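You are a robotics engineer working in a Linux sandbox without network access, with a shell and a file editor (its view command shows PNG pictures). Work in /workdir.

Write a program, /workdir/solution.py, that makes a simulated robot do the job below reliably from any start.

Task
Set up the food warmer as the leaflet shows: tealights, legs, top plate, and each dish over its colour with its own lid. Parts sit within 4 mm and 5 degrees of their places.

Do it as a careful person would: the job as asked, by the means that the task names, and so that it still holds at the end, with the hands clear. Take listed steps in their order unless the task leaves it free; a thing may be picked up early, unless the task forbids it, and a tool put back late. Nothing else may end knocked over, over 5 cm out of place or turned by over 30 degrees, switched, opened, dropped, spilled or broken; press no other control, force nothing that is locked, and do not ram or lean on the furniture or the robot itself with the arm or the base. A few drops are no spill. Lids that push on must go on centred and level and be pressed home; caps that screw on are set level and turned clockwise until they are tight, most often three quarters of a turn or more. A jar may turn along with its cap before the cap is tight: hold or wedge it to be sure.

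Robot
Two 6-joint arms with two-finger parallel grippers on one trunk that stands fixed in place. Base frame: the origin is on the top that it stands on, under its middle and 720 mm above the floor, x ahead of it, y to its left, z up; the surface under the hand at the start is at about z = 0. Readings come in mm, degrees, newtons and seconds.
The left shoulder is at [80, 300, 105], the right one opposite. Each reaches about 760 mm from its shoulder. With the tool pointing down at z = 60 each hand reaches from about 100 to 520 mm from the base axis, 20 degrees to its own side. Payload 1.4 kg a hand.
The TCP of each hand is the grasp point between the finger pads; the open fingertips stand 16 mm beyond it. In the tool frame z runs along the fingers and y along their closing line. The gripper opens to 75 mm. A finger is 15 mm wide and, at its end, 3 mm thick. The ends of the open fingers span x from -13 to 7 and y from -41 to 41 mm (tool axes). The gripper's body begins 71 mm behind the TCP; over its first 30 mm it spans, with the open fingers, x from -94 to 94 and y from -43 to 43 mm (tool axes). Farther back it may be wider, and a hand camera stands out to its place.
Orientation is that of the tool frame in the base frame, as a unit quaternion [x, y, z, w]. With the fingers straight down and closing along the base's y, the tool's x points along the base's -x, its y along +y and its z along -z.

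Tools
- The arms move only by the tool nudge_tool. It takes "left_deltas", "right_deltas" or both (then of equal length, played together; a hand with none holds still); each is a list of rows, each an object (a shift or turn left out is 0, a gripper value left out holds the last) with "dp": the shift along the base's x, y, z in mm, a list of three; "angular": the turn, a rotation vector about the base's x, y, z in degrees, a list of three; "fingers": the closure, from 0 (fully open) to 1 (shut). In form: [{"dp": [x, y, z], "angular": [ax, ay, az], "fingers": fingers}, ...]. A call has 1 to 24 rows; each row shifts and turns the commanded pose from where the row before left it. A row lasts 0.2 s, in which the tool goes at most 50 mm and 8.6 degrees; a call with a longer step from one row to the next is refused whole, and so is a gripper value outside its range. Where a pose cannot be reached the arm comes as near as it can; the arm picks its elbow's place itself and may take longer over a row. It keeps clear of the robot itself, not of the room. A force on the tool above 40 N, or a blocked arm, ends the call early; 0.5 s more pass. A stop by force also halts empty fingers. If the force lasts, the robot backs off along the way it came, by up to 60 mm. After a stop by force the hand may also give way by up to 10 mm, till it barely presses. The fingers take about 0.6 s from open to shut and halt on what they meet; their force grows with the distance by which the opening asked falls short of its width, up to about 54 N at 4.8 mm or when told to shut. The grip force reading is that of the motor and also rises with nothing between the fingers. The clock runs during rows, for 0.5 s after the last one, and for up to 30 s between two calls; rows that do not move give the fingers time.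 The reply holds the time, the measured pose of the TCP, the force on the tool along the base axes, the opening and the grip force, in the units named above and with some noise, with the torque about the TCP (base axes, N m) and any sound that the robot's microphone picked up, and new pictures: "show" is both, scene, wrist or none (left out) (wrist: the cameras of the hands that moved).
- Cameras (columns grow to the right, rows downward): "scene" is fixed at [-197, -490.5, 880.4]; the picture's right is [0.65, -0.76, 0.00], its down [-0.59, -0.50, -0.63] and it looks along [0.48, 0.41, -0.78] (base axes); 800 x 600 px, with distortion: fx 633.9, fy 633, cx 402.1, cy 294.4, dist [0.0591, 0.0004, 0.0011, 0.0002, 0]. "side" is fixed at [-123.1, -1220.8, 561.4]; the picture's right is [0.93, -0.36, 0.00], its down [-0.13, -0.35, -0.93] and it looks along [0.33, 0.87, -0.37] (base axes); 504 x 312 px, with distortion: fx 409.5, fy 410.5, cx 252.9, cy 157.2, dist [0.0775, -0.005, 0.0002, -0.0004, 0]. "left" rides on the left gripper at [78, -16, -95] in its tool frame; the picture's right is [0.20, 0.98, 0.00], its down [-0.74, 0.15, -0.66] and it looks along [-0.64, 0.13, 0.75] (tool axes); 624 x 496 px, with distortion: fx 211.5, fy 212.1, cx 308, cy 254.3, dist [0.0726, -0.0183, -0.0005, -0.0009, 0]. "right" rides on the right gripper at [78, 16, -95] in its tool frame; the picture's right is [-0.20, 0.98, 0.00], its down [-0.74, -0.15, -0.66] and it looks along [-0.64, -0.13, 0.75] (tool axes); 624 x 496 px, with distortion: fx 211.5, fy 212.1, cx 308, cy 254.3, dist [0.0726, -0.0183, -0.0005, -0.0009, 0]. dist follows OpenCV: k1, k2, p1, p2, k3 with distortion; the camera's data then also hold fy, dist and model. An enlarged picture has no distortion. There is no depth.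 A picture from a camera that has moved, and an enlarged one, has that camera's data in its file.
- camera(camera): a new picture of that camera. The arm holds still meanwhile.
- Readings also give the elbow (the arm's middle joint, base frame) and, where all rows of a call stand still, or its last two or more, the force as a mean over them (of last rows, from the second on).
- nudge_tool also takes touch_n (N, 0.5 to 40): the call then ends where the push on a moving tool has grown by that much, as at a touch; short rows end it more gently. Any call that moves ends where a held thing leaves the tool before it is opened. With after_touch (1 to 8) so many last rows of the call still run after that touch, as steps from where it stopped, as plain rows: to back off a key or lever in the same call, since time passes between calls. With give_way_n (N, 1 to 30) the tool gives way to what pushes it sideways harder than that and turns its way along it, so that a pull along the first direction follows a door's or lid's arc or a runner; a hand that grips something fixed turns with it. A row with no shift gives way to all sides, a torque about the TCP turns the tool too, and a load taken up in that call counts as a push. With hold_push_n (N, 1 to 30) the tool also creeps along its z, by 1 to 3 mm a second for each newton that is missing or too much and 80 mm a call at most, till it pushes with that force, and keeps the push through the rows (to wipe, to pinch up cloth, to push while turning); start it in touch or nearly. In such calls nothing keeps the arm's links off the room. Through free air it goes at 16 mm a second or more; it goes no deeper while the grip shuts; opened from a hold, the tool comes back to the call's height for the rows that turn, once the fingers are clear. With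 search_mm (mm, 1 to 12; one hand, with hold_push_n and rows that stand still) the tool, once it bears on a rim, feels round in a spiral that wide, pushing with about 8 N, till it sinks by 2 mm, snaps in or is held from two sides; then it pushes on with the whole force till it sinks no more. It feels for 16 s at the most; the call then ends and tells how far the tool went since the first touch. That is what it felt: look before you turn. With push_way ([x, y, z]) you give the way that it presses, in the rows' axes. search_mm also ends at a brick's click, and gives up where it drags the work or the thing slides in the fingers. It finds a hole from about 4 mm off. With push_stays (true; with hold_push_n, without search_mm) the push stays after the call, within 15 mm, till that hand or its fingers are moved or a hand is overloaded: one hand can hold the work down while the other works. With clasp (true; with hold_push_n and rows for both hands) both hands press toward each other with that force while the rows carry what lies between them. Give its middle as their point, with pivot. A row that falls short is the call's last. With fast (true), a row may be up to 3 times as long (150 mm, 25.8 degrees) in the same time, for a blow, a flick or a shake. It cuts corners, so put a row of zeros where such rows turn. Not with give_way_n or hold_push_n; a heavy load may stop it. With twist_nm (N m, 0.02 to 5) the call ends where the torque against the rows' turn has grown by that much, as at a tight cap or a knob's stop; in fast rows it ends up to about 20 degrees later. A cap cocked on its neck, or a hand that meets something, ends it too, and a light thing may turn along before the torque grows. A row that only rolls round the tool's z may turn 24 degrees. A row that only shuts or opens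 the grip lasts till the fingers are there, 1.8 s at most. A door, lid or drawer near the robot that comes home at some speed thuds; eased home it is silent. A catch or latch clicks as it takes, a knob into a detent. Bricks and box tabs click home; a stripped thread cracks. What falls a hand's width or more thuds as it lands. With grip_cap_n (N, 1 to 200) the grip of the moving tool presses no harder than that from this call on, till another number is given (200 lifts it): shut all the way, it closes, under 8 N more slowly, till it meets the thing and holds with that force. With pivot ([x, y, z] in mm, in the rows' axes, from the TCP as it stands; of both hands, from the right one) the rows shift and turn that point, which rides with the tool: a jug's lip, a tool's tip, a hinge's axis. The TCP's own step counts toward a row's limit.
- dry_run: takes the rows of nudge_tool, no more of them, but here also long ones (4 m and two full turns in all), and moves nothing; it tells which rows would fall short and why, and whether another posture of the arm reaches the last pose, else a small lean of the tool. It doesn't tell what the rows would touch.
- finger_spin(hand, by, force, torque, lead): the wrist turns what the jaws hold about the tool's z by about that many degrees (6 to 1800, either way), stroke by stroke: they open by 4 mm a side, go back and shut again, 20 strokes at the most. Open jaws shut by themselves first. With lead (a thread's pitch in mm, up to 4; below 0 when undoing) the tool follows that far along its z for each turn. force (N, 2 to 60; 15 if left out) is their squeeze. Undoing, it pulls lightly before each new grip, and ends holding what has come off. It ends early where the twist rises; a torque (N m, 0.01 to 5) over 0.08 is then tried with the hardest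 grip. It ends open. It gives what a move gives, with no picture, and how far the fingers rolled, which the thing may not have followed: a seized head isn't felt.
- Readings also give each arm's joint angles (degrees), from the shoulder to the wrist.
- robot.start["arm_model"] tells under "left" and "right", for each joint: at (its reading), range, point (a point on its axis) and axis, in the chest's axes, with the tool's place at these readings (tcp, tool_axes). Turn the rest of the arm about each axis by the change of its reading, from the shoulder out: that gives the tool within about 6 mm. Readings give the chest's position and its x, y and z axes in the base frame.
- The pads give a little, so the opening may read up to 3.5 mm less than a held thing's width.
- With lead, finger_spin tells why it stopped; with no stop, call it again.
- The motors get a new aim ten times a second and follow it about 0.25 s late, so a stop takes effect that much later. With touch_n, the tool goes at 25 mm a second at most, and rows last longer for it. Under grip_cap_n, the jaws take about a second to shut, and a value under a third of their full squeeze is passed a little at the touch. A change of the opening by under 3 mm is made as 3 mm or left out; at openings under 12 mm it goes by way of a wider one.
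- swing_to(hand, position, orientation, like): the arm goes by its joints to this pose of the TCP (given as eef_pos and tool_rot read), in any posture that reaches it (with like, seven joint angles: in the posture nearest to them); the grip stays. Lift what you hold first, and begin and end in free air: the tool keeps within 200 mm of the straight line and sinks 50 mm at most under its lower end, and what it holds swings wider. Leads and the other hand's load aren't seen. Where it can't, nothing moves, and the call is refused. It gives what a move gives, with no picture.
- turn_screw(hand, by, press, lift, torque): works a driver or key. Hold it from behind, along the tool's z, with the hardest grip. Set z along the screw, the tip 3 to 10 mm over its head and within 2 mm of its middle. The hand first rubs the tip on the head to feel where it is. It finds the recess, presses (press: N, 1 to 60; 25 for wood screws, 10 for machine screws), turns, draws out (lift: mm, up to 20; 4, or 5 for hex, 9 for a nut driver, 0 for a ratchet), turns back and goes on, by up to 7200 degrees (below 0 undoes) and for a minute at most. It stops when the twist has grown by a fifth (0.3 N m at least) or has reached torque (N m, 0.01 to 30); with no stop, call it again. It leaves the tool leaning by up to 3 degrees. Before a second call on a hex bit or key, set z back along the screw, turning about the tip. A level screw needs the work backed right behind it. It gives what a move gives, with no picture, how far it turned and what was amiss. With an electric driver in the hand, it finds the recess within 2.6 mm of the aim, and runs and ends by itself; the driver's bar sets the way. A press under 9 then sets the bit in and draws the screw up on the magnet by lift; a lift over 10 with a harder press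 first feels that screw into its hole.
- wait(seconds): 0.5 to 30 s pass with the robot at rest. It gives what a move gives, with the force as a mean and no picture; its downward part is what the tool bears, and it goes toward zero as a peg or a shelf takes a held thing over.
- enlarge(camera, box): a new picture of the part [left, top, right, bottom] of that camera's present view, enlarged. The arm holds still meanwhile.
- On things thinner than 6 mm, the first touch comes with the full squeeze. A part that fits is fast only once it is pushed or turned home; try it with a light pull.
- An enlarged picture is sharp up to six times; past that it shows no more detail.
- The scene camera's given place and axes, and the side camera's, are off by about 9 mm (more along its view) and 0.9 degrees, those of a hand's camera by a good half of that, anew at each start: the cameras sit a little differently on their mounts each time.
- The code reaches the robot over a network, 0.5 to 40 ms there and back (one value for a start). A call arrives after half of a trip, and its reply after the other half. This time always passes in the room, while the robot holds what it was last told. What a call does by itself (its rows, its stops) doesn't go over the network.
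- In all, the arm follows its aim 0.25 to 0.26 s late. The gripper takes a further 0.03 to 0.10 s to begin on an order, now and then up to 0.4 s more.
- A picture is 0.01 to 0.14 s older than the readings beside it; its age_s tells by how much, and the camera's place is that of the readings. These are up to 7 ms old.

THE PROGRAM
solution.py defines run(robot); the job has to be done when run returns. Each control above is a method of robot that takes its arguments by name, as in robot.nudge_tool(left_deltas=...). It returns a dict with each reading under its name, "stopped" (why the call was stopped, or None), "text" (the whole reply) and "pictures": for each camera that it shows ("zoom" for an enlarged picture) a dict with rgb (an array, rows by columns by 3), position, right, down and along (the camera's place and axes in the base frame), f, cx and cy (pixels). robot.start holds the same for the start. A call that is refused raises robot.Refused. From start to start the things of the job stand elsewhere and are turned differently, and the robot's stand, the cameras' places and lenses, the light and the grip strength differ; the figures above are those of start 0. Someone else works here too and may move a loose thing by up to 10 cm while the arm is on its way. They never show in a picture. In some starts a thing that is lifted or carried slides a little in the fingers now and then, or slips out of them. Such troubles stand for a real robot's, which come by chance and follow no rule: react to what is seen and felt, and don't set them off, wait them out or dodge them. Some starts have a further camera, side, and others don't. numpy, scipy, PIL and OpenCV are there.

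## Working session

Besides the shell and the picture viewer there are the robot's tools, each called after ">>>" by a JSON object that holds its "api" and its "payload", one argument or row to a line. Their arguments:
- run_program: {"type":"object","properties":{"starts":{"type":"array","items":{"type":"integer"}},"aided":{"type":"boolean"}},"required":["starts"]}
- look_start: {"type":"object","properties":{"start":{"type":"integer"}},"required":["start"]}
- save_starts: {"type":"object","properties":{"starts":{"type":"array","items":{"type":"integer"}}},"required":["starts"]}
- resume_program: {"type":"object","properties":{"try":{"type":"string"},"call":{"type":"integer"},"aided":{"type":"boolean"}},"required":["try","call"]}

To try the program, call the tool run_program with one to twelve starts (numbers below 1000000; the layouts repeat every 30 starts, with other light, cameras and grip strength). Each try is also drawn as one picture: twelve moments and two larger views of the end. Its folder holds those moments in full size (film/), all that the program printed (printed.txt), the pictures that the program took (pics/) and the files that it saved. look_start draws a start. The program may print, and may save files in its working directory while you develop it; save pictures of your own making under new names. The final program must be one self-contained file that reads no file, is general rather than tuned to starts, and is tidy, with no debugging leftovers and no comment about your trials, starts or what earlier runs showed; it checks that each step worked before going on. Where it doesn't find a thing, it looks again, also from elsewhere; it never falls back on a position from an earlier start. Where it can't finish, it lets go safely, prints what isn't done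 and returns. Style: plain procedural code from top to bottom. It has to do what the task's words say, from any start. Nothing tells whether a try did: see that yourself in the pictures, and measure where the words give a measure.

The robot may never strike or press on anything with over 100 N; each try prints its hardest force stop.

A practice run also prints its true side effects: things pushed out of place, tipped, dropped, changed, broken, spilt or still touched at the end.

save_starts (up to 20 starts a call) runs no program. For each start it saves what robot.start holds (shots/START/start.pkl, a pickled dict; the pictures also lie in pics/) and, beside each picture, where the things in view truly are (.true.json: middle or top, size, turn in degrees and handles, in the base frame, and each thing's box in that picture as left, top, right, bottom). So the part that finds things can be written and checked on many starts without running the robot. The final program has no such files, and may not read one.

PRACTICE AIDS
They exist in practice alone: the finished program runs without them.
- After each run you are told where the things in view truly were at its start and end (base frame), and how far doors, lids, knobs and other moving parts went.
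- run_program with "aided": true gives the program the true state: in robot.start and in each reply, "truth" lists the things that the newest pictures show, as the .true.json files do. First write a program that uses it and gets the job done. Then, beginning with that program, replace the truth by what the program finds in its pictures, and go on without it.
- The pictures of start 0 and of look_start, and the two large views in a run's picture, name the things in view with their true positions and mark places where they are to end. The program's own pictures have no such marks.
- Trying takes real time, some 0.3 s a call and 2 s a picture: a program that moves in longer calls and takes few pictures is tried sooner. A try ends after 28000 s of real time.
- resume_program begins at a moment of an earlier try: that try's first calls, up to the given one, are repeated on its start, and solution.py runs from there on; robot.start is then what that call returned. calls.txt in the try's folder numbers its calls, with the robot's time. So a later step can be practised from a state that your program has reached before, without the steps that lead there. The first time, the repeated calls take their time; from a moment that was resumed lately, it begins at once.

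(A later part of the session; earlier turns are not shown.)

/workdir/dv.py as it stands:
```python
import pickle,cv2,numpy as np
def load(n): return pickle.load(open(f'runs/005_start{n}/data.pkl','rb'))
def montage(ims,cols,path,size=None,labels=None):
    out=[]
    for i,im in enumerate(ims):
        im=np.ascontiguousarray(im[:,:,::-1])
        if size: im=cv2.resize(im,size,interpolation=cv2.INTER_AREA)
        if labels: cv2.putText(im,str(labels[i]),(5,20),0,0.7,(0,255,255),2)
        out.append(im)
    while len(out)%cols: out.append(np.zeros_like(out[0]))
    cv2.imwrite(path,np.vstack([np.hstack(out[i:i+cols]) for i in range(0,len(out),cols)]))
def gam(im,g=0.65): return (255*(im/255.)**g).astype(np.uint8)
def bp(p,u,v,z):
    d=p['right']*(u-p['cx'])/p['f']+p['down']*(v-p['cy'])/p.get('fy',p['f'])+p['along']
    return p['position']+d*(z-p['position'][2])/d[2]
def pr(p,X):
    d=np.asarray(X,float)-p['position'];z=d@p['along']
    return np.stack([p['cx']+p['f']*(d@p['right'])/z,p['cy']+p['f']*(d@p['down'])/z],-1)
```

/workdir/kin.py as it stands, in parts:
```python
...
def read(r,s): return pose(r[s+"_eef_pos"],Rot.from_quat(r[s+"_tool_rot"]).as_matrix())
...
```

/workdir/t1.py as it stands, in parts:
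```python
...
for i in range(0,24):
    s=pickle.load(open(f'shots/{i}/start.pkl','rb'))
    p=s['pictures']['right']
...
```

View /workdir/tmp/a.png

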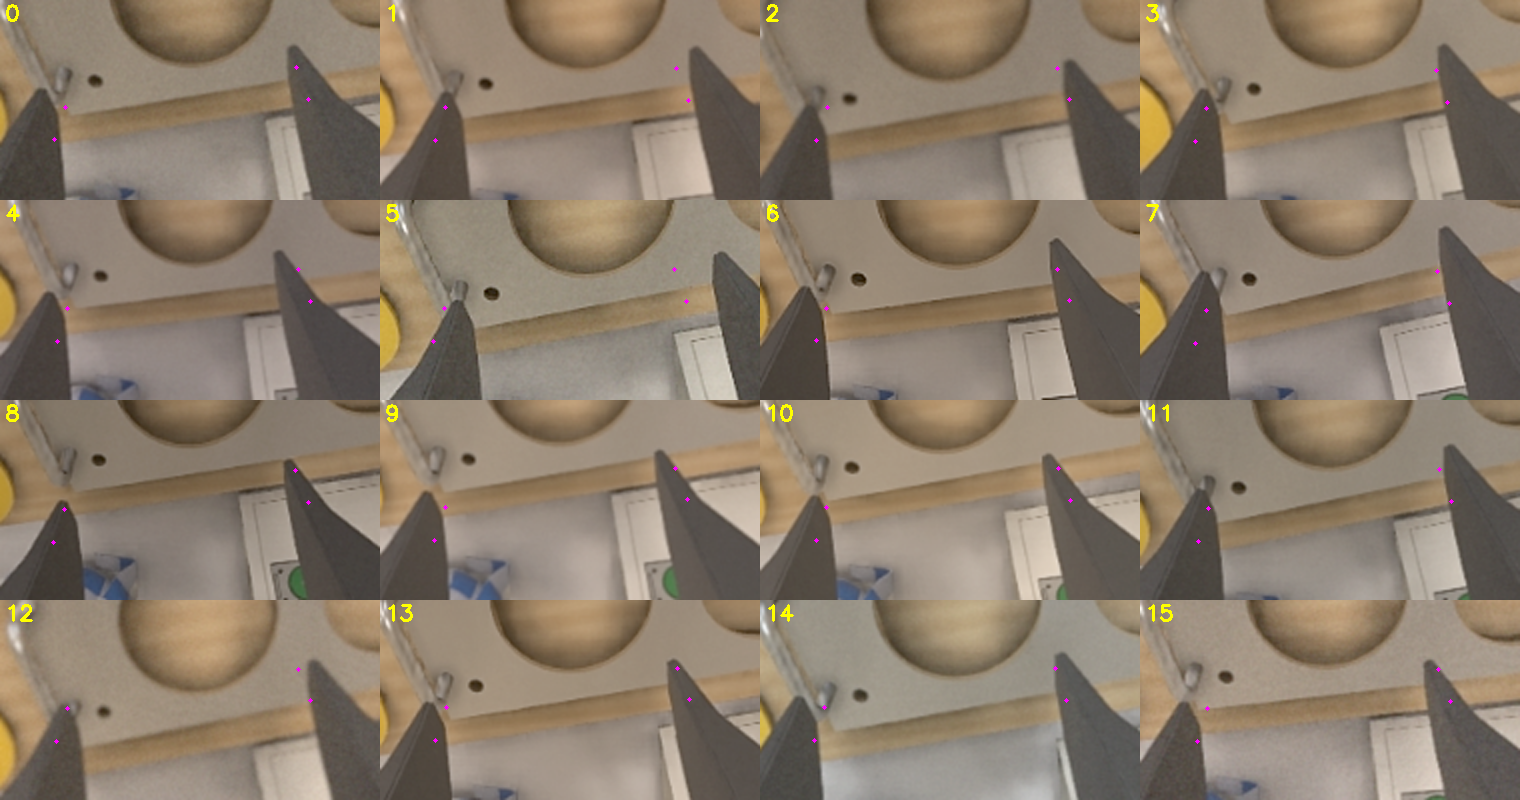

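```bash
cd /workdir
cat > vis.py <<'EOF'
import cv2
import numpy as np
from scipy.spatial import Delaunay
from scipy.spatial.transform import Rotation

# ---------------------------------------------------------------- poses

def pose(position=(0, 0, 0), rotation=np.eye(3)):
    T = np.eye(4)
    T[:3, :3], T[:3, 3] = rotation, position
    return T

def turn(degrees):
    return Rotation.from_rotvec(np.radians(degrees)).as_matrix()

def upright(x, y, z, yaw=0.0):
    return pose((x, y, z), turn((0, 0, yaw)))

def yaw_of(T):
    return np.degrees(np.arctan2(T[1, 0], T[0, 0]))

def apply(T, points):
    return np.asarray(points, float) @ T[:3, :3].T + T[:3, 3]

def shifted(T, step):
    """T moved by step[:3] (mm) and turned about its own origin by step[3:] (degrees)."""
    return pose(T[:3, 3] + step[:3], turn(step[3:]) @ T[:3, :3])

def gap(goal, T):
    """The step that takes T to goal."""
    rotation = Rotation.from_matrix(goal[:3, :3] @ T[:3, :3].T)
    return np.r_[goal[:3, 3] - T[:3, 3], rotation.as_rotvec(degrees=True)]

inv = np.linalg.inv

# ---------------------------------------------------------------- meshes
PAINT = {
    "table": (175, 165, 160), "wood": (175, 135, 85), "black": (62, 58, 56), "steel": (150, 135, 115),
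    "walnut": (105, 62, 38), "brass": (170, 120, 40), "wax": (205, 190, 165), "glaze": (165, 152, 138),
    "red": (185, 65, 52), "yellow": (210, 160, 45), "green": (70, 125, 62), "foil": (140, 115, 80),
    "finger": (62, 58, 56), "unknown": (128, 128, 128),
}
PAINT_ID = {name: i for i, name in enumerate(PAINT)}
UNSURE = [PAINT_ID["foil"], PAINT_ID["unknown"]]

def loft(rings, paints):
    """Skin over rings of points that run anticlockwise, listed from the bottom up."""
    n = len(rings[0])
    if isinstance(paints, str):
        paints = [paints] * (len(rings) - 1)
    faces, face_paints = [], []
    for level, paint in enumerate(paints):
        for i in range(n):
            a, b = level * n + i, level * n + (i + 1) % n
            faces += [(a, b, b + n), (a, b + n, a + n)]
            face_paints += [PAINT_ID[paint]] * 2
    return np.vstack(rings), np.array(faces), np.array(face_paints)

def circle(radius, z, centre=(0, 0), n=36):
    a = np.arange(n) * 2 * np.pi / n
    radius = radius * (1 + (np.pi / n) ** 2 / 3)
    return np.c_[centre[0] + radius * np.cos(a), centre[1] + radius * np.sin(a), np.full(n, z)]

def rectangle(x0, x1, y0, y1, z):
    return np.array([(x0, y0, z), (x1, y0, z), (x1, y1, z), (x0, y1, z)], float)

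def lathe(profile, paints, centre=(0, 0), n=36):
    return loft([circle(r, z, centre, n) for r, z in profile], paints)

def solid(rings, paints):
    ends = [np.tile(rings[i].mean(axis=0), (len(rings[0]), 1)) for i in (0, -1)]
    return loft([ends[0]] + rings + [ends[1]], paints)

def box(x0, x1, y0, y1, z0, z1, paint):
    return solid([rectangle(x0, x1, y0, y1, z) for z in (z0, z1)], paint)

def sheet(outline, holes, paint):
    points = np.vstack([outline] + holes)
    hole_of = np.concatenate([np.full(len(ring), i - 1) for i, ring in enumerate([outline] + holes)])
    faces = Delaunay(points[:, :2]).simplices
    ids = hole_of[faces]
    faces = faces[(ids.min(axis=1) < 0) | (ids.min(axis=1) != ids.max(axis=1))]
    return points, faces, np.full(len(faces), PAINT_ID[paint])

def mesh(*parts):
    offsets = np.cumsum([0] + [len(part[0]) for part in parts])
    points = np.vstack([part[0] for part in parts])
    faces = np.vstack([part[1] + offset for part, offset in zip(parts, offsets)])
    paints = np.concatenate([part[2] for part in parts])
    normals = np.cross(points[faces[:, 1]] - points[faces[:, 0]], points[faces[:, 2]] - points[faces[:, 0]])
    real = np.linalg.norm(normals, axis=1) > 1e-6
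    faces, paints, normals = faces[real], paints[real], normals[real]
    beside = {}
    for i, face in enumerate(faces):
        for k in range(3):
            beside.setdefault(tuple(sorted((face[k], face[k - 1]))), []).append(i)
    spokes = {edge for edge, f in beside.items() if len(f) == 1
              and np.sum(np.linalg.norm(points[:, None] - points[list(edge)], axis=2) < 1e-6) > 2}
    edges = [edge for edge in beside if edge not in spokes]
    middle = (points.min(axis=0) + points.max(axis=0)) / 2
    return {"points": points, "faces": faces, "paints": paints, "normals": normals, "edges": np.array(edges),
            "beside": np.array([(beside[e][0], beside[e][-1]) for e in edges]),
            "middle": middle, "radius": np.linalg.norm(points - middle, axis=1).max()}

# ---------------------------------------------------------------- pictures

def tones(rgb):
    """Brightness and two colour balances; their differences don't depend on exposure or colour cast."""
    logs = np.log(np.asarray(rgb, np.float32) + 12)
    return logs @ np.array([[0.2, 1.2, 0.0], [0.2, -1.2, 1.2], [0.2, 0.0, -1.2]], np.float32)

TONES = tones(list(PAINT.values()))

def lens_of(picture):
    K = np.array([[picture["f"], 0, picture["cx"]], [0, picture.get("fy", picture["f"]), picture["cy"]], [0, 0, 1]])
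    return K, np.array(picture.get("dist", np.zeros(5)), float)

def camera_of(picture):
    axes = np.array([picture["right"], picture["down"], picture["along"]]).T
    return pose(picture["position"], Rotation.from_matrix(axes).as_matrix())

def project(lens, points):
    """Pixels of points given in the camera's frame; those far outside the view become -1000."""
    K, (k1, k2, p1, p2, _) = lens
    z = np.maximum(points[..., 2], 1e-3)
    x, y = points[..., 0] / z, points[..., 1] / z
    rr = x * x + y * y
    radial = 1 + k1 * rr + k2 * rr * rr
    u = K[0, 0] * (x * radial + 2 * p1 * x * y + p2 * (rr + 2 * x * x)) + K[0, 2]
    v = K[1, 1] * (y * radial + p1 * (rr + 2 * y * y) + 2 * p2 * x * y) + K[1, 2]
    return np.where((rr < 3.6)[..., None], np.stack([u, v], axis=-1), -1000.0)

def rays_of(lens, pixels):
    flat = cv2.undistortPoints(np.asarray(pixels, float).reshape(-1, 1, 2), *lens).reshape(-1, 2)
    return np.c_[flat, np.ones(len(flat))]

def sample(image, pixels):
    pixels = pixels.astype(np.float32)
    return cv2.remap(image, pixels[..., 0], pixels[..., 1], cv2.INTER_LINEAR, borderMode=cv2.BORDER_REPLICATE)

def cast(scene, rays):
    """For each ray the depth, the index in scene and the paint of the first face that it meets."""
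    depth = np.full(len(rays), 1e5)
    owner = np.full(len(rays), -1)
    paint = np.full(len(rays), PAINT_ID["table"])
    unit = rays / np.linalg.norm(rays, axis=1, keepdims=True)
    for index, (shape, T) in enumerate(scene):
        middle = apply(T, shape["middle"])
        near = np.flatnonzero(np.linalg.norm(np.cross(unit, middle), axis=1) < shape["radius"])
        corners = apply(T, shape["points"])[shape["faces"]]
        volume = np.linalg.det(corners)
        front = np.flatnonzero(volume < -1e-3)
        if not len(near) or not len(front):
            continue
        weights = (rays[near].astype(np.float32) @ inv(corners[front]).astype(np.float32).transpose(2, 1, 0))
        closeness = np.where(weights.min(axis=0) >= -1e-9, weights.sum(axis=0), 0)
        face = closeness.argmax(axis=1)
        reach = 1 / np.maximum(closeness[np.arange(len(near)), face], 1e-6)
        first = reach < depth[near]
        depth[near[first]], owner[near[first]] = reach[first], index
        paint[near[first]] = shape["paints"][front[face[first]]]
    return depth, owner, paint

def outline_of(shape, T, view, spacing):
    """Points on the silhouette and the paint borders of a shape, as (edge, fraction along it)."""
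    eye = inv(T)[:3, 3]
    facing = np.einsum("ij,ij->i", shape["normals"], eye - shape["points"][shape["faces"][:, 0]]) > 0
    a, b = shape["beside"].T
    sure = facing & ~np.isin(shape["paints"], UNSURE)
    border = (a == b) | (facing[a] != facing[b]) | (shape["paints"][a] != shape["paints"][b])
    edges = shape["edges"][border & (sure[a] | sure[b])]
    ends = apply(T, shape["points"][edges])
    distance = np.maximum(np.linalg.norm(ends.mean(axis=1), axis=1), 60)
    counts = np.ceil(np.linalg.norm(ends[:, 1] - ends[:, 0], axis=1) / distance * view["lens"][0][0, 0] / spacing)
    counts = np.minimum(counts, 120).astype(int)
    fractions = np.concatenate([(np.arange(n) + 0.5) / n for n in counts] + [np.zeros(0)])
    return np.repeat(edges, counts, axis=0), fractions

def edge_points(view, scene, wanted, spacing=6):
    """The edges of the wanted shapes that should show in the view, with the paints on their two sides."""
    height, width = view["rgb"].shape[:2]
    found = []
    for index in wanted:
        shape, T = scene[index]
        edges, fractions = outline_of(shape, T, view, spacing)
        start, along = shape["points"][edges[:, 0]], np.diff(shape["points"][edges], axis=1)[:, 0]
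        local = start + along * fractions[:, None]
        ahead = local + 0.2 * along / np.linalg.norm(along, axis=1, keepdims=True)
        points = apply(T, local)
        pixels = project(view["lens"], points)
        tangents = project(view["lens"], apply(T, ahead)) - pixels
        inside = np.all((pixels > 6) & (pixels < (width - 7, height - 7)), axis=1) & np.any(tangents != 0, axis=1)
        found.append(np.c_[np.full(len(local), index), local, points[:, 2], pixels, tangents, edges, fractions][inside])
    found = np.vstack(found)
    if not len(found):
        return None
    index, depth, pixels = found[:, 0].astype(int), found[:, 4], found[:, 5:7]
    normals = np.c_[found[:, 8], -found[:, 7]] / np.linalg.norm(found[:, 7:9], axis=1, keepdims=True)
    offsets = np.array([-3.0, -0.6, 0.6, 3.0])[:, None, None]
    reach, owner, paint = (a.reshape(4, -1) for a in cast(scene, rays_of(view["lens"], pixels + offsets * normals)))
    own = (owner[1:3] == index) & (np.abs(reach[1:3] - depth) < 4 + 0.03 * depth)
    clean = own.any(axis=0) & (reach[1:3].min(axis=0) > 0.97 * depth - 4)
    clean &= (paint[0] == paint[1]) & (paint[2] == paint[3]) & ~(paint == PAINT_ID["unknown"]).any(axis=0)
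    clean &= np.linalg.norm(TONES[paint[1]] - TONES[paint[2]], axis=1) > 0.15
    flip = ~own[0] | np.isin(paint[1], UNSURE)
    return {"index": index[clean], "local": found[clean, 1:4], "pixels": pixels[clean],
            "normals": np.where(flip[:, None], -normals, normals)[clean], "src": found[clean, 9:],
            "inner": np.where(flip, paint[2], paint[1])[clean], "outer": np.where(flip, paint[1], paint[2])[clean]}

def match_edges(view, edges, reach):
    """For each edge point how far along its normal (pixels) the picture shows that edge, and how clearly."""
    steps = np.arange(-reach - 3, reach + 3.1, 0.5)
    normals = edges["normals"][:, None]
    line = edges["pixels"][:, None] + steps[:, None] * normals
    colours = sum(sample(view["rgb"], line + side * normals[..., ::-1] * (1, -1)) for side in (-1.2, 0, 1.2)) / 3
    tone = tones(colours) - view["cast"]
    expected = TONES[edges["outer"]] - TONES[edges["inner"]]
    size = np.linalg.norm(expected, axis=1, keepdims=True)
    change = tone[:, 8:] - tone[:, :-8]
    along = np.einsum("nsc,nc->ns", change, expected / size)
    across = np.linalg.norm(change - along[..., None] * (expected / size)[:, None], axis=2)
    off_tone = np.linalg.norm((tone[:, :-8] - TONES[edges["inner"]][:, None]) * (0.6, 1, 1), axis=2)
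    score = (along - 0.4 * across) / size * np.exp(-0.5 * (off_tone / 0.35) ** 2)
    nearness = np.exp(-0.5 * (steps[4:-4] / (reach + 1)) ** 2)
    peak = (score[:, 1:-1] >= score[:, :-2]) & (score[:, 1:-1] >= score[:, 2:])
    best = np.argmax(np.where(peak, np.minimum(score, 0.8)[:, 1:-1] * nearness[1:-1], -1), axis=1) + 1
    rows = np.arange(len(best))
    window = colours[rows[:, None], np.clip(best[:, None] + np.arange(-1, 10), 0, len(steps) - 1)]
    jump = window[:, -2:].mean(axis=1) - window[:, :2].mean(axis=1)
    slope = np.maximum(np.einsum("nsc,nc->ns", np.diff(window, axis=1), jump), 0)
    slope = np.maximum(slope - 0.25 * slope.max(axis=1, keepdims=True), 0) + 1e-9
    offset = steps[best + 4] + slope @ (np.arange(10) - 4.5) * 0.5 / slope.sum(axis=1)
    clarity = np.clip((score[rows, best] - 0.15) / 0.3, 0, 1) * peak[rows, best - 1]
    return offset, clarity

def pixel_rates(view, T, local, normals):
    """How far (pixels, along the normals) points of a thing at T move for each mm of its shift, in camera axes."""
    points = apply(T, local)
    pixels = project(view["lens"], points)
    rates = [np.sum((project(view["lens"], points + 0.01 * axis) - pixels) * normals, axis=1) for axis in np.eye(3)]
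    return points, np.array(rates).T / 0.01

def step_rates(points, rates, frame, pivot):
    """Rates for a step (mm, degrees) about pivot; frame takes camera coordinates to those of the step."""
    rates = rates @ frame[:3, :3].T
    return np.c_[rates, np.radians(np.cross(apply(frame, points) - pivot, rates))]
EOF
cat > geo.py <<'EOF'
from vis import *
G=dict(base_h=14,base_x=60,base_y=180,mark_x0=-55,mark_x1=-45,mark_y=25,pitch=98,slot_y=158,slot_ox=50,slot_oy=11.5,slot_h=26,
 plate_t=3,plate_x=56,plate_y=180,hole_r=39,hole_p=98,pin_x=36,pin_y=158,pinhole_r=4.5,
 dish_R=46,dish_r=35,dish_h=38,dish_ft=3,dish_rb=32,dish_rt=37,dish_hi=38,
 lid_R=42,lid_z0=5,lid_z1=8,lid_zm=15,lid_zt=18,knob_r=10,knob_z0=33,knob_z1=40,knob_rt=7,knob_rs=5,
 tea_r=19,tea_h=16,leg_x=45,leg_y=7,leg_h=76,lpin_x=36,lpin_r=3.5,lpin_h=89,board_x=165,board_y=460)
def parts(kind,G,c='red'):
    g=type('g',(),G)
    if kind=='board': return [box(-g.board_x,g.board_x,-g.board_y,g.board_y,-8,0,'wood')]
    if kind=='base':
        P=[box(-g.base_x,g.base_x,-g.base_y,g.base_y,0,g.base_h,'black')]
        for y,c in zip((g.pitch,0,-g.pitch),('red','yellow','green')):
            P.append(sheet(rectangle(g.mark_x0,g.mark_x1,y-g.mark_y,y+g.mark_y,g.base_h+0.3),[],c))
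        for y in(g.slot_y,-g.slot_y): P.append(box(-g.slot_ox,g.slot_ox,y-g.slot_oy,y+g.slot_oy,g.base_h,g.slot_h,'black'))
        return P
    if kind=='plate':
        holes=[circle(g.hole_r,g.plate_t,(0,y)) for y in(-g.hole_p,0,g.hole_p)]+[circle(g.pinhole_r,g.plate_t,(x,y),8) for x in(-g.pin_x,g.pin_x) for y in(-g.pin_y,g.pin_y)]
        P=[sheet(rectangle(-g.plate_x,g.plate_x,-g.plate_y,g.plate_y,g.plate_t),holes,'steel')]
        for y in(-172,172):
            P+=[box(-32,32,y-4,y+4,30,38,'unknown'),box(-32,-24,y-4,y+4,3,30,'unknown'),box(24,32,y-4,y+4,3,30,'unknown')]
        return P
    if kind=='dish': return [lathe([(0,0),(g.dish_rb,0),(g.dish_rt,g.dish_h-g.dish_ft),(g.dish_R,g.dish_h-g.dish_ft),(g.dish_R,g.dish_h),(g.dish_r,g.dish_hi),(30,3),(0,3)],[c]*5+['glaze']*2)]
    if kind=='lid': return [lathe([(0,g.lid_z0),(g.lid_R,g.lid_z0),(g.lid_R,g.lid_z1),(22,g.lid_zm),(g.knob_rs,g.lid_zt),(g.knob_rs,g.knob_z0-3),(g.knob_r,g.knob_z0),(g.knob_r,g.knob_z1),(g.knob_rt,42),(0,42)],[c]*4+['black']*5)]
    if kind=='tealight': return [lathe([(g.tea_r,0),(g.tea_r,g.tea_h),(0,g.tea_h)],['foil','wax'],n=24)]
    if kind=='leg': return [box(-g.leg_x,g.leg_x,-g.leg_y,g.leg_y,0,g.leg_h,'walnut')]+[lathe([(g.lpin_r,g.leg_h),(g.lpin_r,g.lpin_h-2),(1.5,g.lpin_h),(0,g.lpin_h)],'brass',(x,0),8) for x in(-g.lpin_x,g.lpin_x)]
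WORLD=[('board',None,upright(331,-60,8)),('base',None,upright(241,-190,8)),('plate',None,upright(406,-190,20)),
('dish','red',upright(221,185,8)),('dish','yellow',upright(346,205,8)),('dish','green',upright(271,315,8)),
('lid','red',upright(331,-450,8)),('lid','yellow',upright(445,-450,8)),('lid','green',upright(217,-450,8)),
('tealight',None,upright(473,40,8)),('tealight',None,upright(473,112,8)),('tealight',None,upright(371,325,8)),
('leg',None,upright(441,215,8,90)),('leg',None,upright(441,338,8,90))]
def mkview(pic):
    return {'rgb':pic['rgb'].astype(np.float32),'lens':lens_of(pic),'T':camera_of(pic),'read':camera_of(pic),'cast':np.zeros(3)}
def draw(view,e,off=None,cl=None,k=2,g=0.75):
    im=(255*(view['rgb']/255.)**g).astype(np.uint8)
    im=cv2.resize(im,None,fx=k,fy=k,interpolation=cv2.INTER_CUBIC)
    if e is None: return im
    for i,p in enumerate(e['pixels']):
        col=(255,0,255) if off is None else ((0,255,255) if cl[i]>0.3 and abs(off[i])<1 else (255,0,255))
        cv2.circle(im,(int((p[0]+.5)*k*8-4),int((p[1]+.5)*k*8-4)),8,col,-1,cv2.LINE_AA,3)
    return im
EOF
cat > t2.py <<'EOF'
from dv import *
from geo import *
import time
np.set_printoptions(precision=2,suppress=True,linewidth=200)
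M=[(mesh(*parts(k,G,c)),T) for k,c,T in WORLD]
def localise(view,M,reaches=(24,16,10,6,4,3,2,2),sig=(8,8,8,4,4,4)):
    for reach in reaches:
        C=inv(view['T']);scene=[(m,C@T) for m,T in M]
        e=edge_points(view,scene,range(len(scene)))
        if e is None or len(e['index'])<10: return None,None,None
        off,cl=match_edges(view,e,reach)
        J=np.zeros((len(off),6))
        for i in set(e['index']):
            k=e['index']==i
            pts,rates=pixel_rates(view,scene[i][1],e['local'][k],e['normals'][k])
            J[k]=-step_rates(pts,rates,view['T'],view['T'][:3,3])
        x=np.zeros(6);I=np.diag(1/np.array(sig)**2.);g=gap(view['read'],view['T'])
        for it in range(8):
            s=max(0.5,reach*0.5*0.75**it)
            w=cl/(1+((off-J@x)/s)**2)**2/s**2*0.2
            x=np.linalg.solve(J.T@(J*w[:,None])+I,J.T@(w*off)+I@g)
        view['T']=shifted(view['T'],x)
    return e,off,cl
if __name__=='__main__':
    d=load(2)['data'];ims=[]
    for i in [11,35,12,44]:
        v=mkview(d[i]['pic']);t=time.time()
        e,off,cl=localise(v,M)
        print(i,gap(v['T'],v['read']),len(off),np.mean((cl>.3)&(abs(off)<1)),time.time()-t)
        ims.append(draw(v,e,off,cl,1.5)[:540])
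    montage(ims,2,'tmp/a.png')
EOF
python3 t2.py
```

```text
11 [ 2.64  4.6  -2.33 -0.21  0.04 -2.4 ] 925 0.5891891891891892 0.2552478313446045
35 [ 3.31  4.49 -4.04  0.83 -0.21 -2.37] 293 0.6075085324232082 0.18741703033447266
12 [ 2.91 -4.   -3.08  2.26  1.88  0.5 ] 873 0.5910652920962199 0.2317354679107666
44 [ 1.72 -6.43 -6.9   2.45  0.81  0.6 ] 568 0.6161971830985915 0.15401458740234375
```

View /workdir/tmp/a.png

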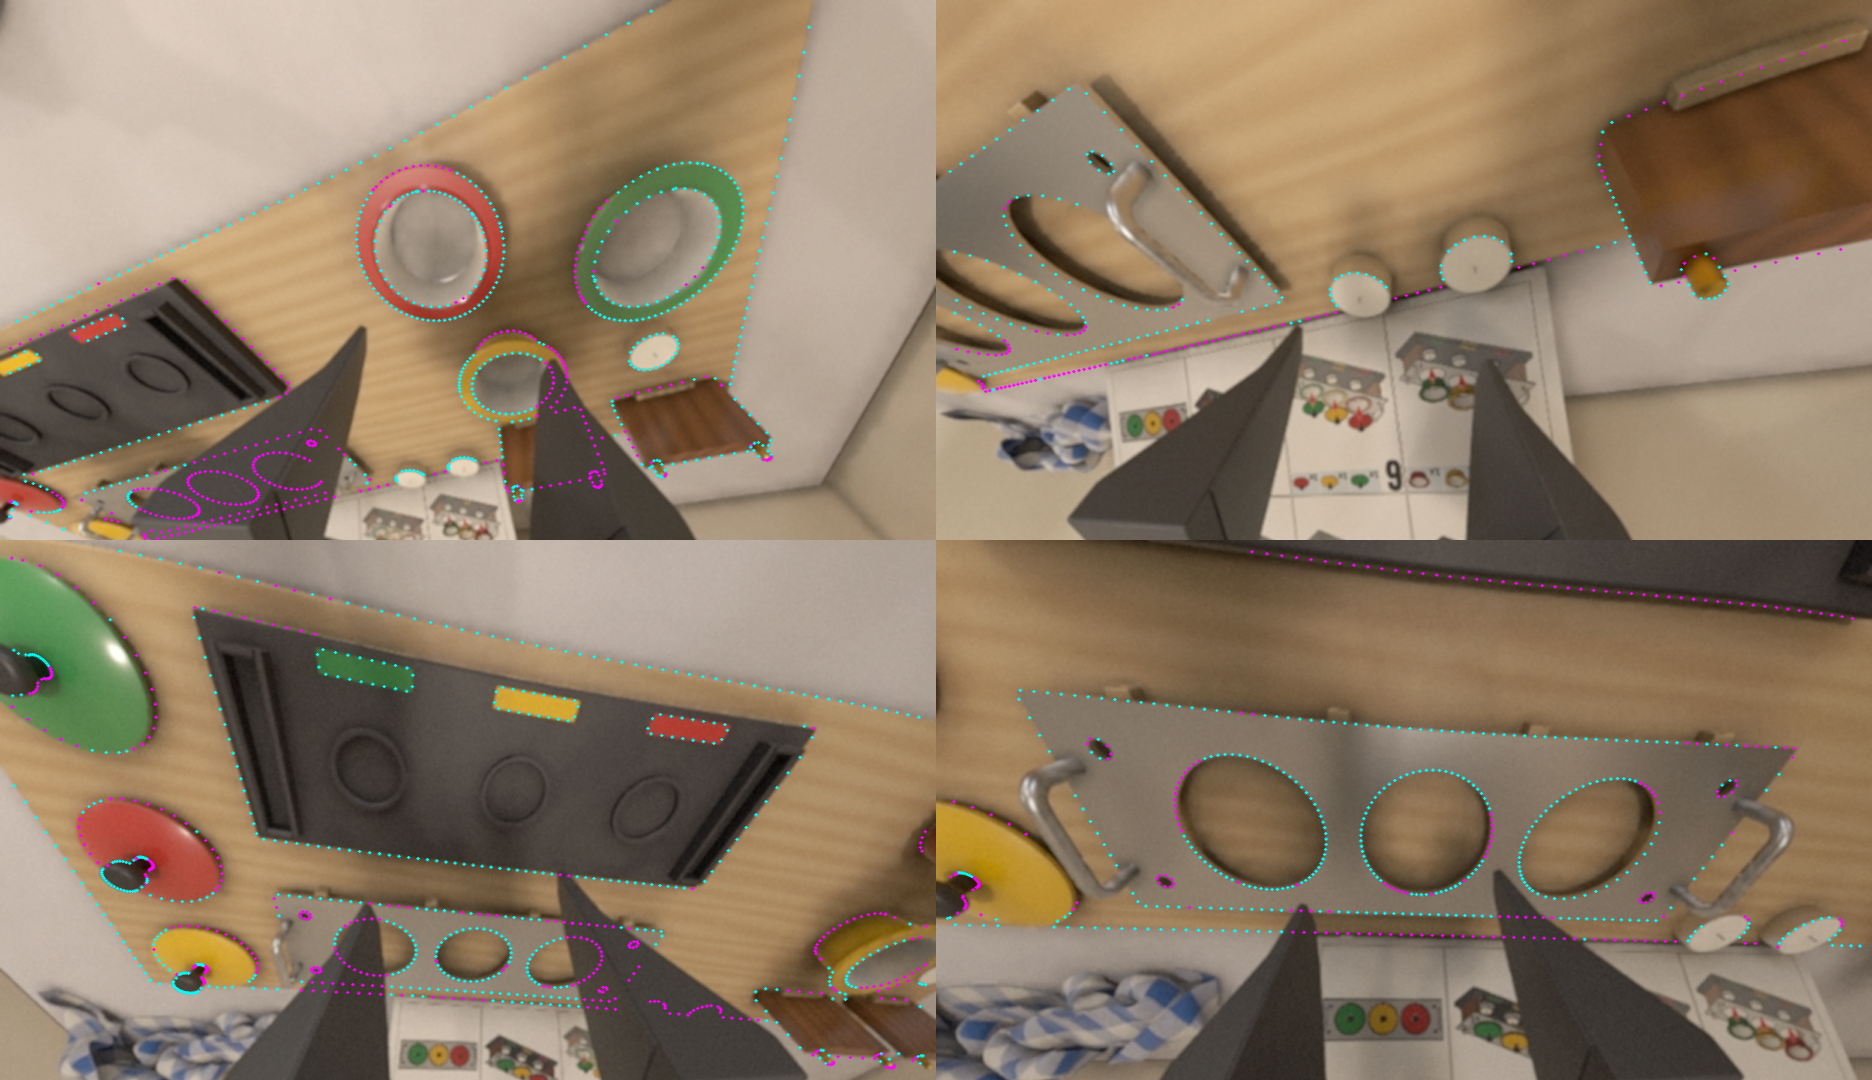

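```bash
cd /workdir && cat > t3.py <<'EOF'
from dv import *
from geo import *
np.set_printoptions(precision=1,suppress=True,linewidth=200)
def mount(side):
    s=1 if side=='right' else -1
    A=np.array([[-0.203*s,0.979,0],[-0.738,-0.153*s,-0.657],[-0.643,-0.133*s,0.754]]).T
    return pose((77.9,16.1*s,-95),Rotation.from_matrix(A).as_matrix())
if __name__=='__main__':
    d=load(9)['data']
    def tri(side,sgn,obs):
        Mt=mount(side);lens=lens_of(d[71]['pic']);A=[];b=[]
        for op,(u,v) in zip((74.9,37.9,0),obs):
            r=Mt[:3,:3]@rays_of(lens,[(70+(u%960)/2,200+(v%480)/2)])[0];r/=np.linalg.norm(r)
            P=np.eye(3)-np.outer(r,r);A.append(P);b.append(P@(Mt[:3,3]-[0,sgn*op/2,0]))
        return np.linalg.lstsq(np.vstack(A),np.concatenate(b),rcond=None)[0]
    print('tip',tri('right',1,[(1540,33),(1480,522),(1419,1013)]),tri('right',-1,[(1307,72),(1360,543),(1414,1013)]))
    print('tipL',tri('left',-1,[(338,37),(400,528),(461,1019)]),tri('left',1,[(582,79),(526,549),(468,1019)]))
    print('outer near',tri('right',1,[(1765,240),(1648,730),(1530,1222)]),tri('left',-1,[(57,270),(190,762),(321,1252)]))
    print('inner near',tri('right',1,[(1640,250),(1535,740),(1424,1232)]),tri('left',-1,[(198,280),(320,768),(441,1260)]))
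    print('other outer base',tri('right',-1,[(1090,352),(1182,822),(1283,1292)]),tri('left',1,[(790,381),(695,853),(588,1322)]))
    print('other knee',tri('right',-1,[(1160,240),(1232,718),(1312,1190)]),tri('left',1,[(735,272),(657,748),(568,1218)]))
    print('other inner base',tri('right',-1,[(1197,305),(1283,778),(1383,1245)]),tri('left',1,[(682,333),(588,805),(480,1272)]))
    print('arm tip',tri('right',-1,[(1392,292),(1492,762),(1603,1230)]),tri('left',1,[(470,320),(368,790),(240,1262)]))
    print('notch',tri('right',1,[(1578,80),(1512,568),(1440,1068)]))
    print('pad end',tri('right',1,[(1617,215),(1520,705),(1421,1200)]))
EOF
python3 t3.py
```

```text
tip [ 6.  -4.1 16.9] [ 2.6 -6.8 22.7]
tipL [ 2.9 -5.4 15.6] [ 3.9 -3.4 14.5]
outer near [  5.7  18.4 -55.5] [  5.1 -27.1 -61.1]
inner near [  6.5  -0.6 -55.8] [  6.9  -7.6 -61.7]
other outer base [  5.  -26.7 -62.8] [  3.3  18.8 -67.7]
other knee [  1.6 -28.5 -39.1] [  2.8  19.  -48.3]
other inner base [  4.4  -9.4 -56.3] [  4.8  -0.1 -62.4]
arm tip [  4.3  30.  -57.7] [  2.7 -38.6 -62.7]
notch [ 3.6  2.  -5.9]
pad end [  5.2  -1.8 -48. ]
```

```bash
cd /workdir && cat > t4.py <<'EOF'
from dv import *
from geo import *
from t3 import mount
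import sys
np.set_printoptions(precision=2,suppress=True,linewidth=200)
Z=[16,10,-6,-25,-45,-58]
S0=np.array([[-5,3,0,1.5],[-7,4,0,3],[-11,4.5,0,6.5],[-17,5,0,14.5],[-24,5.5,1,22],[-28,6,3,23]],float)
def finger(S,sg,z0=0):
    rings=[rectangle(a,b,*(sorted((sg*c,sg*d))),z+(z0 if z==16 else 0)) for z,(a,b,c,d) in zip(Z,S)][::-1]
    return solid(rings,'finger')
body=mesh(box(-30,9,-70,70,-120,-52,'unknown'))
views=[]
for i in range(40):
    s=pickle.load(open(f'shots/{i}/start.pkl','rb'))
    for side in('left','right'): views.append((('s',i,side),side,75.,mkview(s['pictures'][side])))
for n in(2,3,9):
    d=load(n)['data']
    for x in d:
        if x['tag']=='fing': views.append((('s',n,x['cam']),x['cam'],x['r'][x['cam']+'_opening'],mkview(x['pic'])))
keys=sorted(set(v[0] for v in views));MT={k:mount(k[2]) for k in keys}
S=np.r_[S0.ravel(),0];nS=len(S)
for reach in(20,14,10,6,4,3,3,2,2,2):
    F=[mesh(finger(S[:-1].reshape(-1,4),sg,S[-1])) for sg in(1,-1)]
    dP=[]
    for sg,f in zip((1,-1),F):
        l=[]
        for j in range(nS):
            S2=S.copy();S2[j]+=.01;l.append((finger(S2[:-1].reshape(-1,4),sg,S2[-1])[0]-f['points'])/.01)
        dP.append(np.array(l))
    N=nS+6*len(keys);H=np.zeros((N,N));b=np.zeros(N);res=[];keep=[]
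    for key,side,op,v in views:
        C=inv(MT[key]);scene=[(F[0],C@pose((0,op/2,0))),(F[1],C@pose((0,-op/2,0))),(body,C)]
        z=v['lens'][0][0,0]/211.5
        e=edge_points(v,scene,[0,1],4*z);off,cl=match_edges(v,e,int(reach*z))
        J=np.zeros((len(off),nS+6))
        for i in(0,1):
            k=e['index']==i
            pts,rates=pixel_rates(v,scene[i][1],e['local'][k],e['normals'][k])
            r=step_rates(pts,rates,MT[key],MT[key][:3,3]);J[k,nS:]=-r
            a,c,f=e['src'][k].T
            dp=dP[i][:,a.astype(int)]*(1-f)[:,None]+dP[i][:,c.astype(int)]*f[:,None]
            J[k,:nS]=np.einsum('pnc,nc->np',dp,r[:,:3])
        if reach>8: J[:,:nS]*=0.05
        s=max(.6,reach*.4)*z;w=cl/(1+(off/s)**2)**2/s**2*.2
        ids=np.r_[np.arange(nS),nS+6*keys.index(key)+np.arange(6)]
        H[np.ix_(ids,ids)]+=J.T@(J*w[:,None]);b[ids]+=J.T@(w*off);res.append(np.mean((abs(off)<z*.7)&(cl>.3)));keep.append((v,e,off,cl))
    sig=np.r_[np.tile([3,3,3,3],6),.01];sig[[2,6,10]]=.01
    H[:nS,:nS]+=np.diag(1/sig**2);b[:nS]+=(np.r_[S0.ravel(),0]-S)/sig**2
    for j,k in enumerate(keys):
        I=1/np.array([3,3,3,.35,.35,.35])**2;sl=slice(nS+6*j,nS+6*j+6)
        H[sl,sl]+=np.diag(I);b[sl]+=I*gap(mount(k[2]),MT[k])
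    x=np.linalg.solve(H,b);S+=x[:nS]*(0.05 if reach>8 else 1)
    for j,k in enumerate(keys): MT[k]=shifted(MT[k],x[nS+6*j:nS+6*j+6])
    print(reach,np.mean(res),np.min(res))
print(S[:-1].reshape(-1,4),S[-1])
for side in('left','right'):
    E=np.array([gap(MT[k],mount(side)) for k in keys if k[2]==side]);print(side,E.mean(0),E.std(0),abs(E).max(0))
for n in(2,3,9): print(n,[gap(MT['s',n,s],mount(s)) for s in('left','right')])
pickle.dump(MT,open('mounts.pkl','wb'))
montage([draw(*keep[i],k=2)[380:780,160:1100] for i in(0,11)]+[draw(*keep[i],k=2)[380:780,160:1100] for i in(80,90)]+[draw(*keep[i],k=1.5)[150:550,:][:,np.r_[0:936,0:4]] for i in(81,95)],2,'tmp/a.png')
EOF
python3 t4.py
```

```text
20 0.04052753831861734 0.0
14 0.10163710639326182 0.0
10 0.15075746408810892 0.0
6 0.18232266526404609 0.0
4 0.2792497485395593 0.008403361344537815
3 0.3366709150301517 0.008403361344537815
3 0.37291557506580275 0.008403361344537815
2 0.4121527677045398 0.0
2 0.4417922674121375 0.0
2 0.4596692738747941 0.0
[[ -4.72   5.54  -0.     2.55]
 [-10.9    6.02  -0.     3.67]
 [-22.97   5.1    0.     6.53]
 [-33.7    6.65   0.51  12.3 ]
 [-23.95   6.22   2.84  21.28]
 [-28.     6.32   3.37  25.96]] -1.9664936303254746e-05
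left [ 0.38  0.13  0.49 -0.02 -0.   -0.01] [2.15 1.64 1.54 0.09 0.05 0.07] [4.33 3.94 4.47 0.31 0.12 0.26]
right [ 0.23  0.53 -0.22 -0.08  0.01  0.  ] [2.92 2.71 2.99 0.14 0.08 0.11] [6.6  6.4  7.44 0.49 0.2  0.26]
2 [array([-0.95,  1.44,  4.  ,  0.  , -0.03, -0.06]), array([-1.82, -1.6 ,  7.44, -0.49,  0.03, -0.12])]
3 [array([ 1.32, -3.94,  0.4 , -0.27, -0.08,  0.17]), array([ 0.35, -2.21, -4.48, -0.38,  0.08,  0.09])]
9 [array([ 2.77,  3.16, -0.57, -0.31, -0.08, -0.26]), array([ 2.21,  4.49, -6.26, -0.24, -0.05, -0.26])]
```

View /workdir/tmp/a.png

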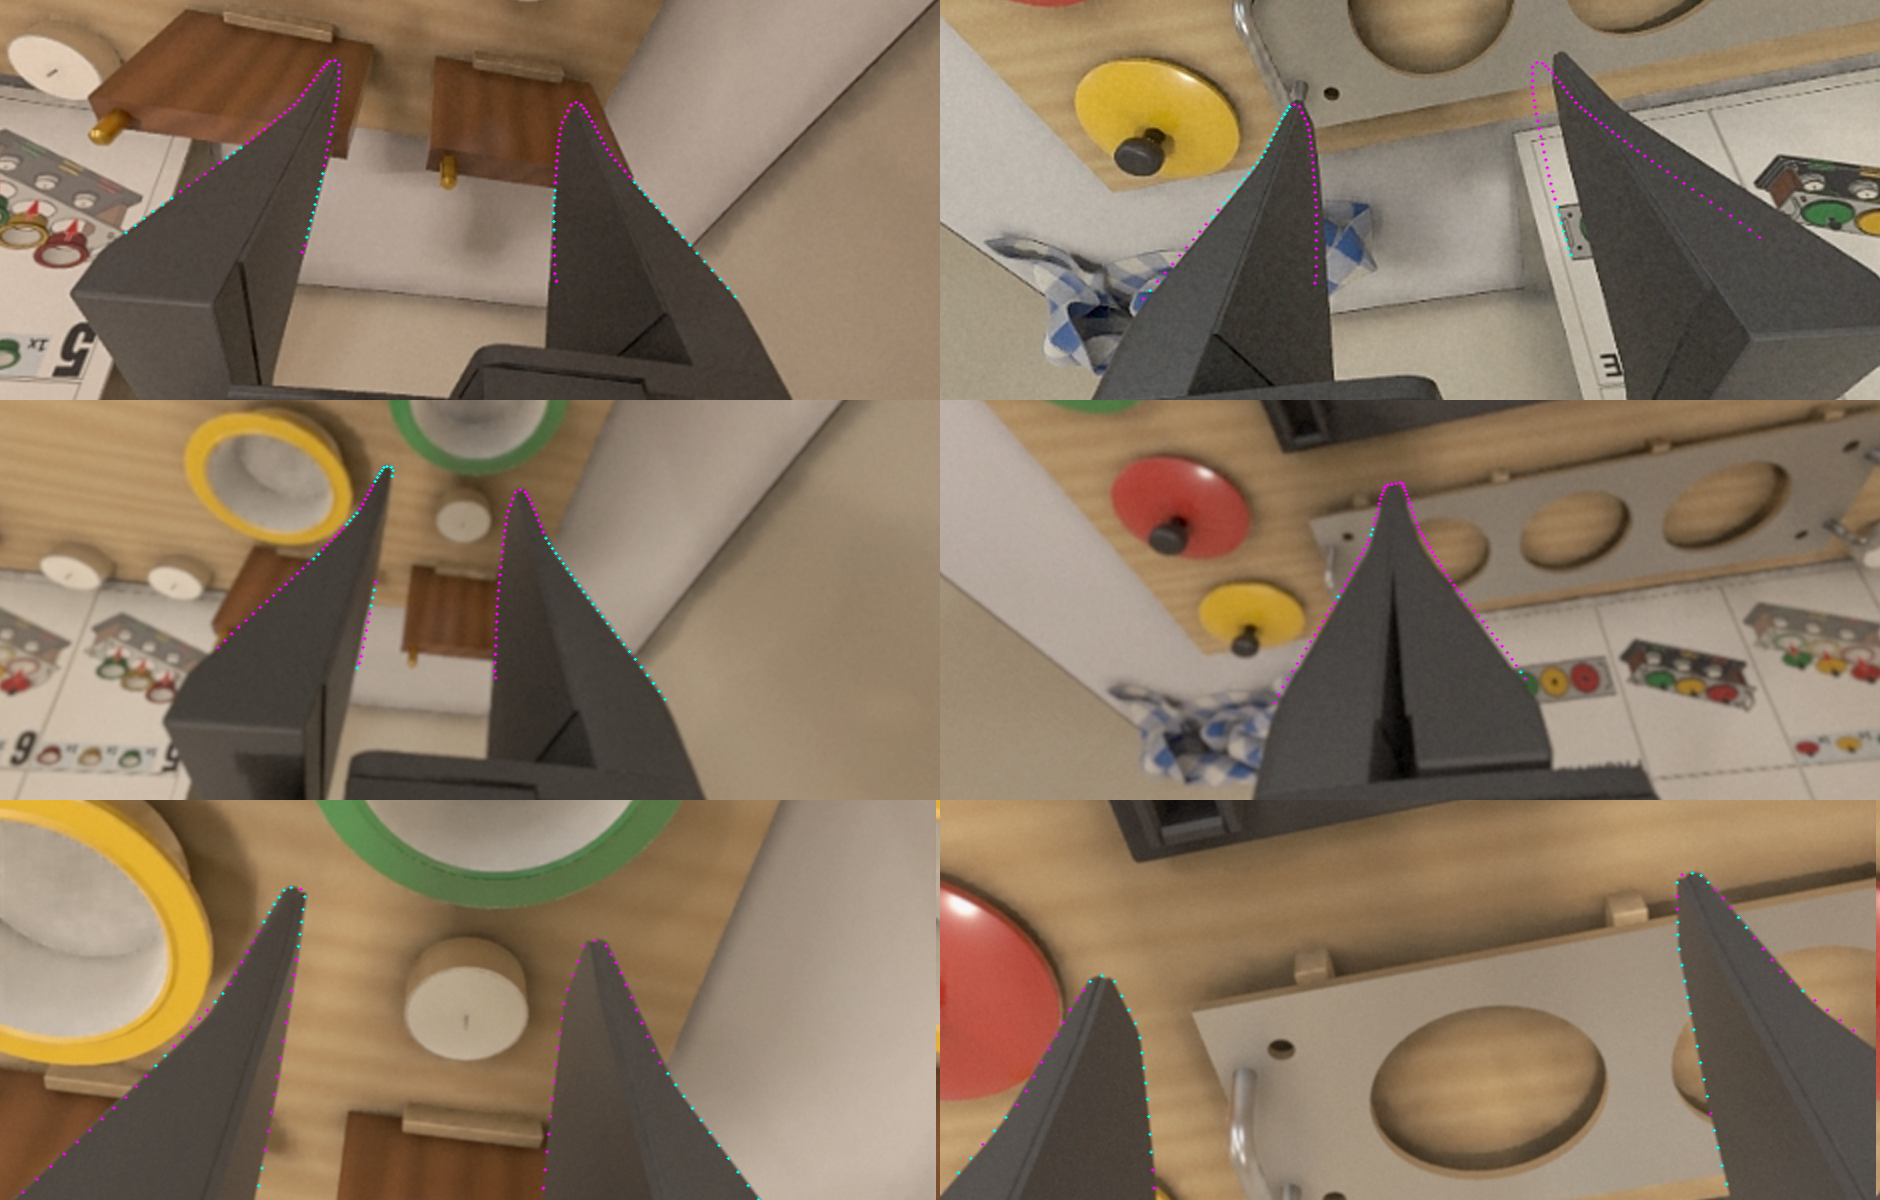

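```bash
cd /workdir && python3 - <<'EOF'
s=open('vis.py').read()
s=s.replace('''    score = (along - 0.4 * across) / size * np.exp(-0.5 * (off_tone / 0.35) ** 2)
''','''    any_backdrop = (edges["inner"] == PAINT_ID["finger"])[:, None]
    contrast = np.where(any_backdrop, np.linalg.norm(change, axis=2) / 0.5, (along - 0.4 * across) / size)
    score = contrast * np.exp(-0.5 * (off_tone / np.where(any_backdrop, 0.2, 0.35)) ** 2)
''')
open('vis.py','w').write(s)
s=open('t4.py').read()
a=s.index("for reach in(20");b=s.index("print(S[:-1]")
new='''for reach in(22,18,12,8,6,4,4,3,3,2,2,2,2):
    F=[mesh(finger(S[:-1].reshape(-1,4),sg,S[-1])) for sg in(1,-1)]
    dP=[]
    for sg,f in zip((1,-1),F):
        l=[]
        for j in range(nS):
            S2=S.copy();S2[j]+=.01;l.append((finger(S2[:-1].reshape(-1,4),sg,S2[-1])[0]-f['points'])/.01)
        dP.append(np.array(l))
    N=nS+6*len(keys);res=[];keep=[];rows=[]
    for key,side,op,v in views:
        C=inv(MT[key]);scene=[(F[0],C@pose((0,op/2,0))),(F[1],C@pose((0,-op/2,0))),(body,C)]
        z=v['lens'][0][0,0]/211.5
        e=edge_points(v,scene,[0,1],4*z);off,cl=match_edges(v,e,int(reach*z))
        J=np.zeros((len(off),nS+6))
        for i in(0,1):
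            k=e['index']==i
            pts,rates=pixel_rates(v,scene[i][1],e['local'][k],e['normals'][k])
            r=step_rates(pts,rates,MT[key],MT[key][:3,3]);J[k,nS:]=-r
            a,c,f=e['src'][k].T
            dp=dP[i][:,a.astype(int)]*(1-f)[:,None]+dP[i][:,c.astype(int)]*f[:,None]
            J[k,:nS]=np.einsum('pnc,nc->np',dp,r[:,:3])
        if reach>15: J[:,:nS]*=0.0
        ids=np.r_[np.arange(nS),nS+6*keys.index(key)+np.arange(6)]
        rows.append((ids,J/z,off/z,cl));res.append(np.mean((abs(off)<z*.7)&(cl>.3)));keep.append((v,e,off,cl))
    x=np.zeros(N)
    for it in range(6):
        H=np.zeros((N,N));b=np.zeros(N);s=max(.6,reach*.8*.75**it)
        for ids,J,off,cl in rows:
            w=cl/(1+((off-J@x[ids])/s)**2)**2/min(s,1)**2*.2
            H[np.ix_(ids,ids)]+=J.T@(J*w[:,None]);b[ids]+=J.T@(w*off)
        sig=np.r_[np.tile([3,1,1,3],6),.01];sig[[2,6,10]]=.05
        H[:nS,:nS]+=np.diag(1/sig**2);b[:nS]+=(np.r_[S0.ravel(),0]-S)/sig**2
        for j,k in enumerate(keys):
            I=1/np.array([3,3,3,.35,.35,.35])**2;sl=slice(nS+6*j,nS+6*j+6)
            H[sl,sl]+=np.diag(I);b[sl]+=I*gap(mount(k[2]),MT[k])
        x=np.linalg.solve(H,b)
    S+=x[:nS]
    for j,k in enumerate(keys): MT[k]=shifted(MT[k],x[nS+6*j:nS+6*j+6])
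    print(reach,np.mean(res),np.min(res))
'''
s=s[:a]+new+s[b:]
s=s.replace("S0=np.array([[-5,3,0,1.5],[-7,4,0,3],[-11,4.5,0,6.5],[-17,5,0,14.5],[-24,5.5,1,22],[-28,6,3,23]],float)","S0=np.array([[-5,5,0,2],[-12,5.5,0,3],[-22,5.5,0,6],[-33,6,0,13],[-40,6,1,21],[-45,6,3,23]],float)")
s=s.replace("box(-30,9,-70,70,-120,-52,","box(-30,9,-70,70,-120,-55,")
open('t4.py','w').write(s)
EOF
python3 t4.py
```

```text
22 0.06824562646354779 0.0
18 0.5157393021508301 0.2605042016806723
12 0.5600869653330398 0.24705882352941178
8 0.8080678964895291 0.15384615384615385
6 0.8218630675798031 0.11392405063291139
4 0.8221277310267363 0.08860759493670886
4 0.8224504521073873 0.05263157894736842
3 0.8228885296104889 0.039473684210526314
3 0.8206668174724487 0.02531645569620253
2 0.8215860833782904 0.023255813953488372
2 0.8186091596221861 0.023255813953488372
2 0.8203384319138267 0.023255813953488372
2 0.8200490614280532 0.023255813953488372
[[ -5.2    5.68  -0.07   2.51]
 [-11.78   5.96  -0.02   3.67]
 [-24.16   4.81   0.11   6.85]
 [-42.9    6.04   1.72  12.89]
 [-41.53   5.68   2.79  21.75]
 [-45.     5.23   3.61  27.32]] 0.0010249056711256178
left [ 0.55  0.16  0.21 -0.05 -0.02  0.01] [3.93 2.48 3.25 0.21 0.1  0.14] [10.44  6.57  8.1   0.49  0.26  0.34]
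right [-0.08  0.72 -0.57 -0.08  0.01  0.  ] [4.29 3.17 4.6  0.18 0.13 0.14] [12.27  8.69  8.11  0.5   0.4   0.36]
2 [array([-1.12,  1.86,  4.35,  0.1 , -0.01,  0.13]), array([-2.18, -1.61,  8.11, -0.47,  0.07, -0.16])]
3 [array([ 1.24, -4.  ,  0.69, -0.35, -0.09,  0.23]), array([-0.07, -1.91, -4.07, -0.32,  0.19,  0.18])]
9 [array([ 2.67,  3.56, -0.43, -0.21, -0.07, -0.1 ]), array([ 1.92,  4.9 , -6.06, -0.1 ,  0.02, -0.19])]
```

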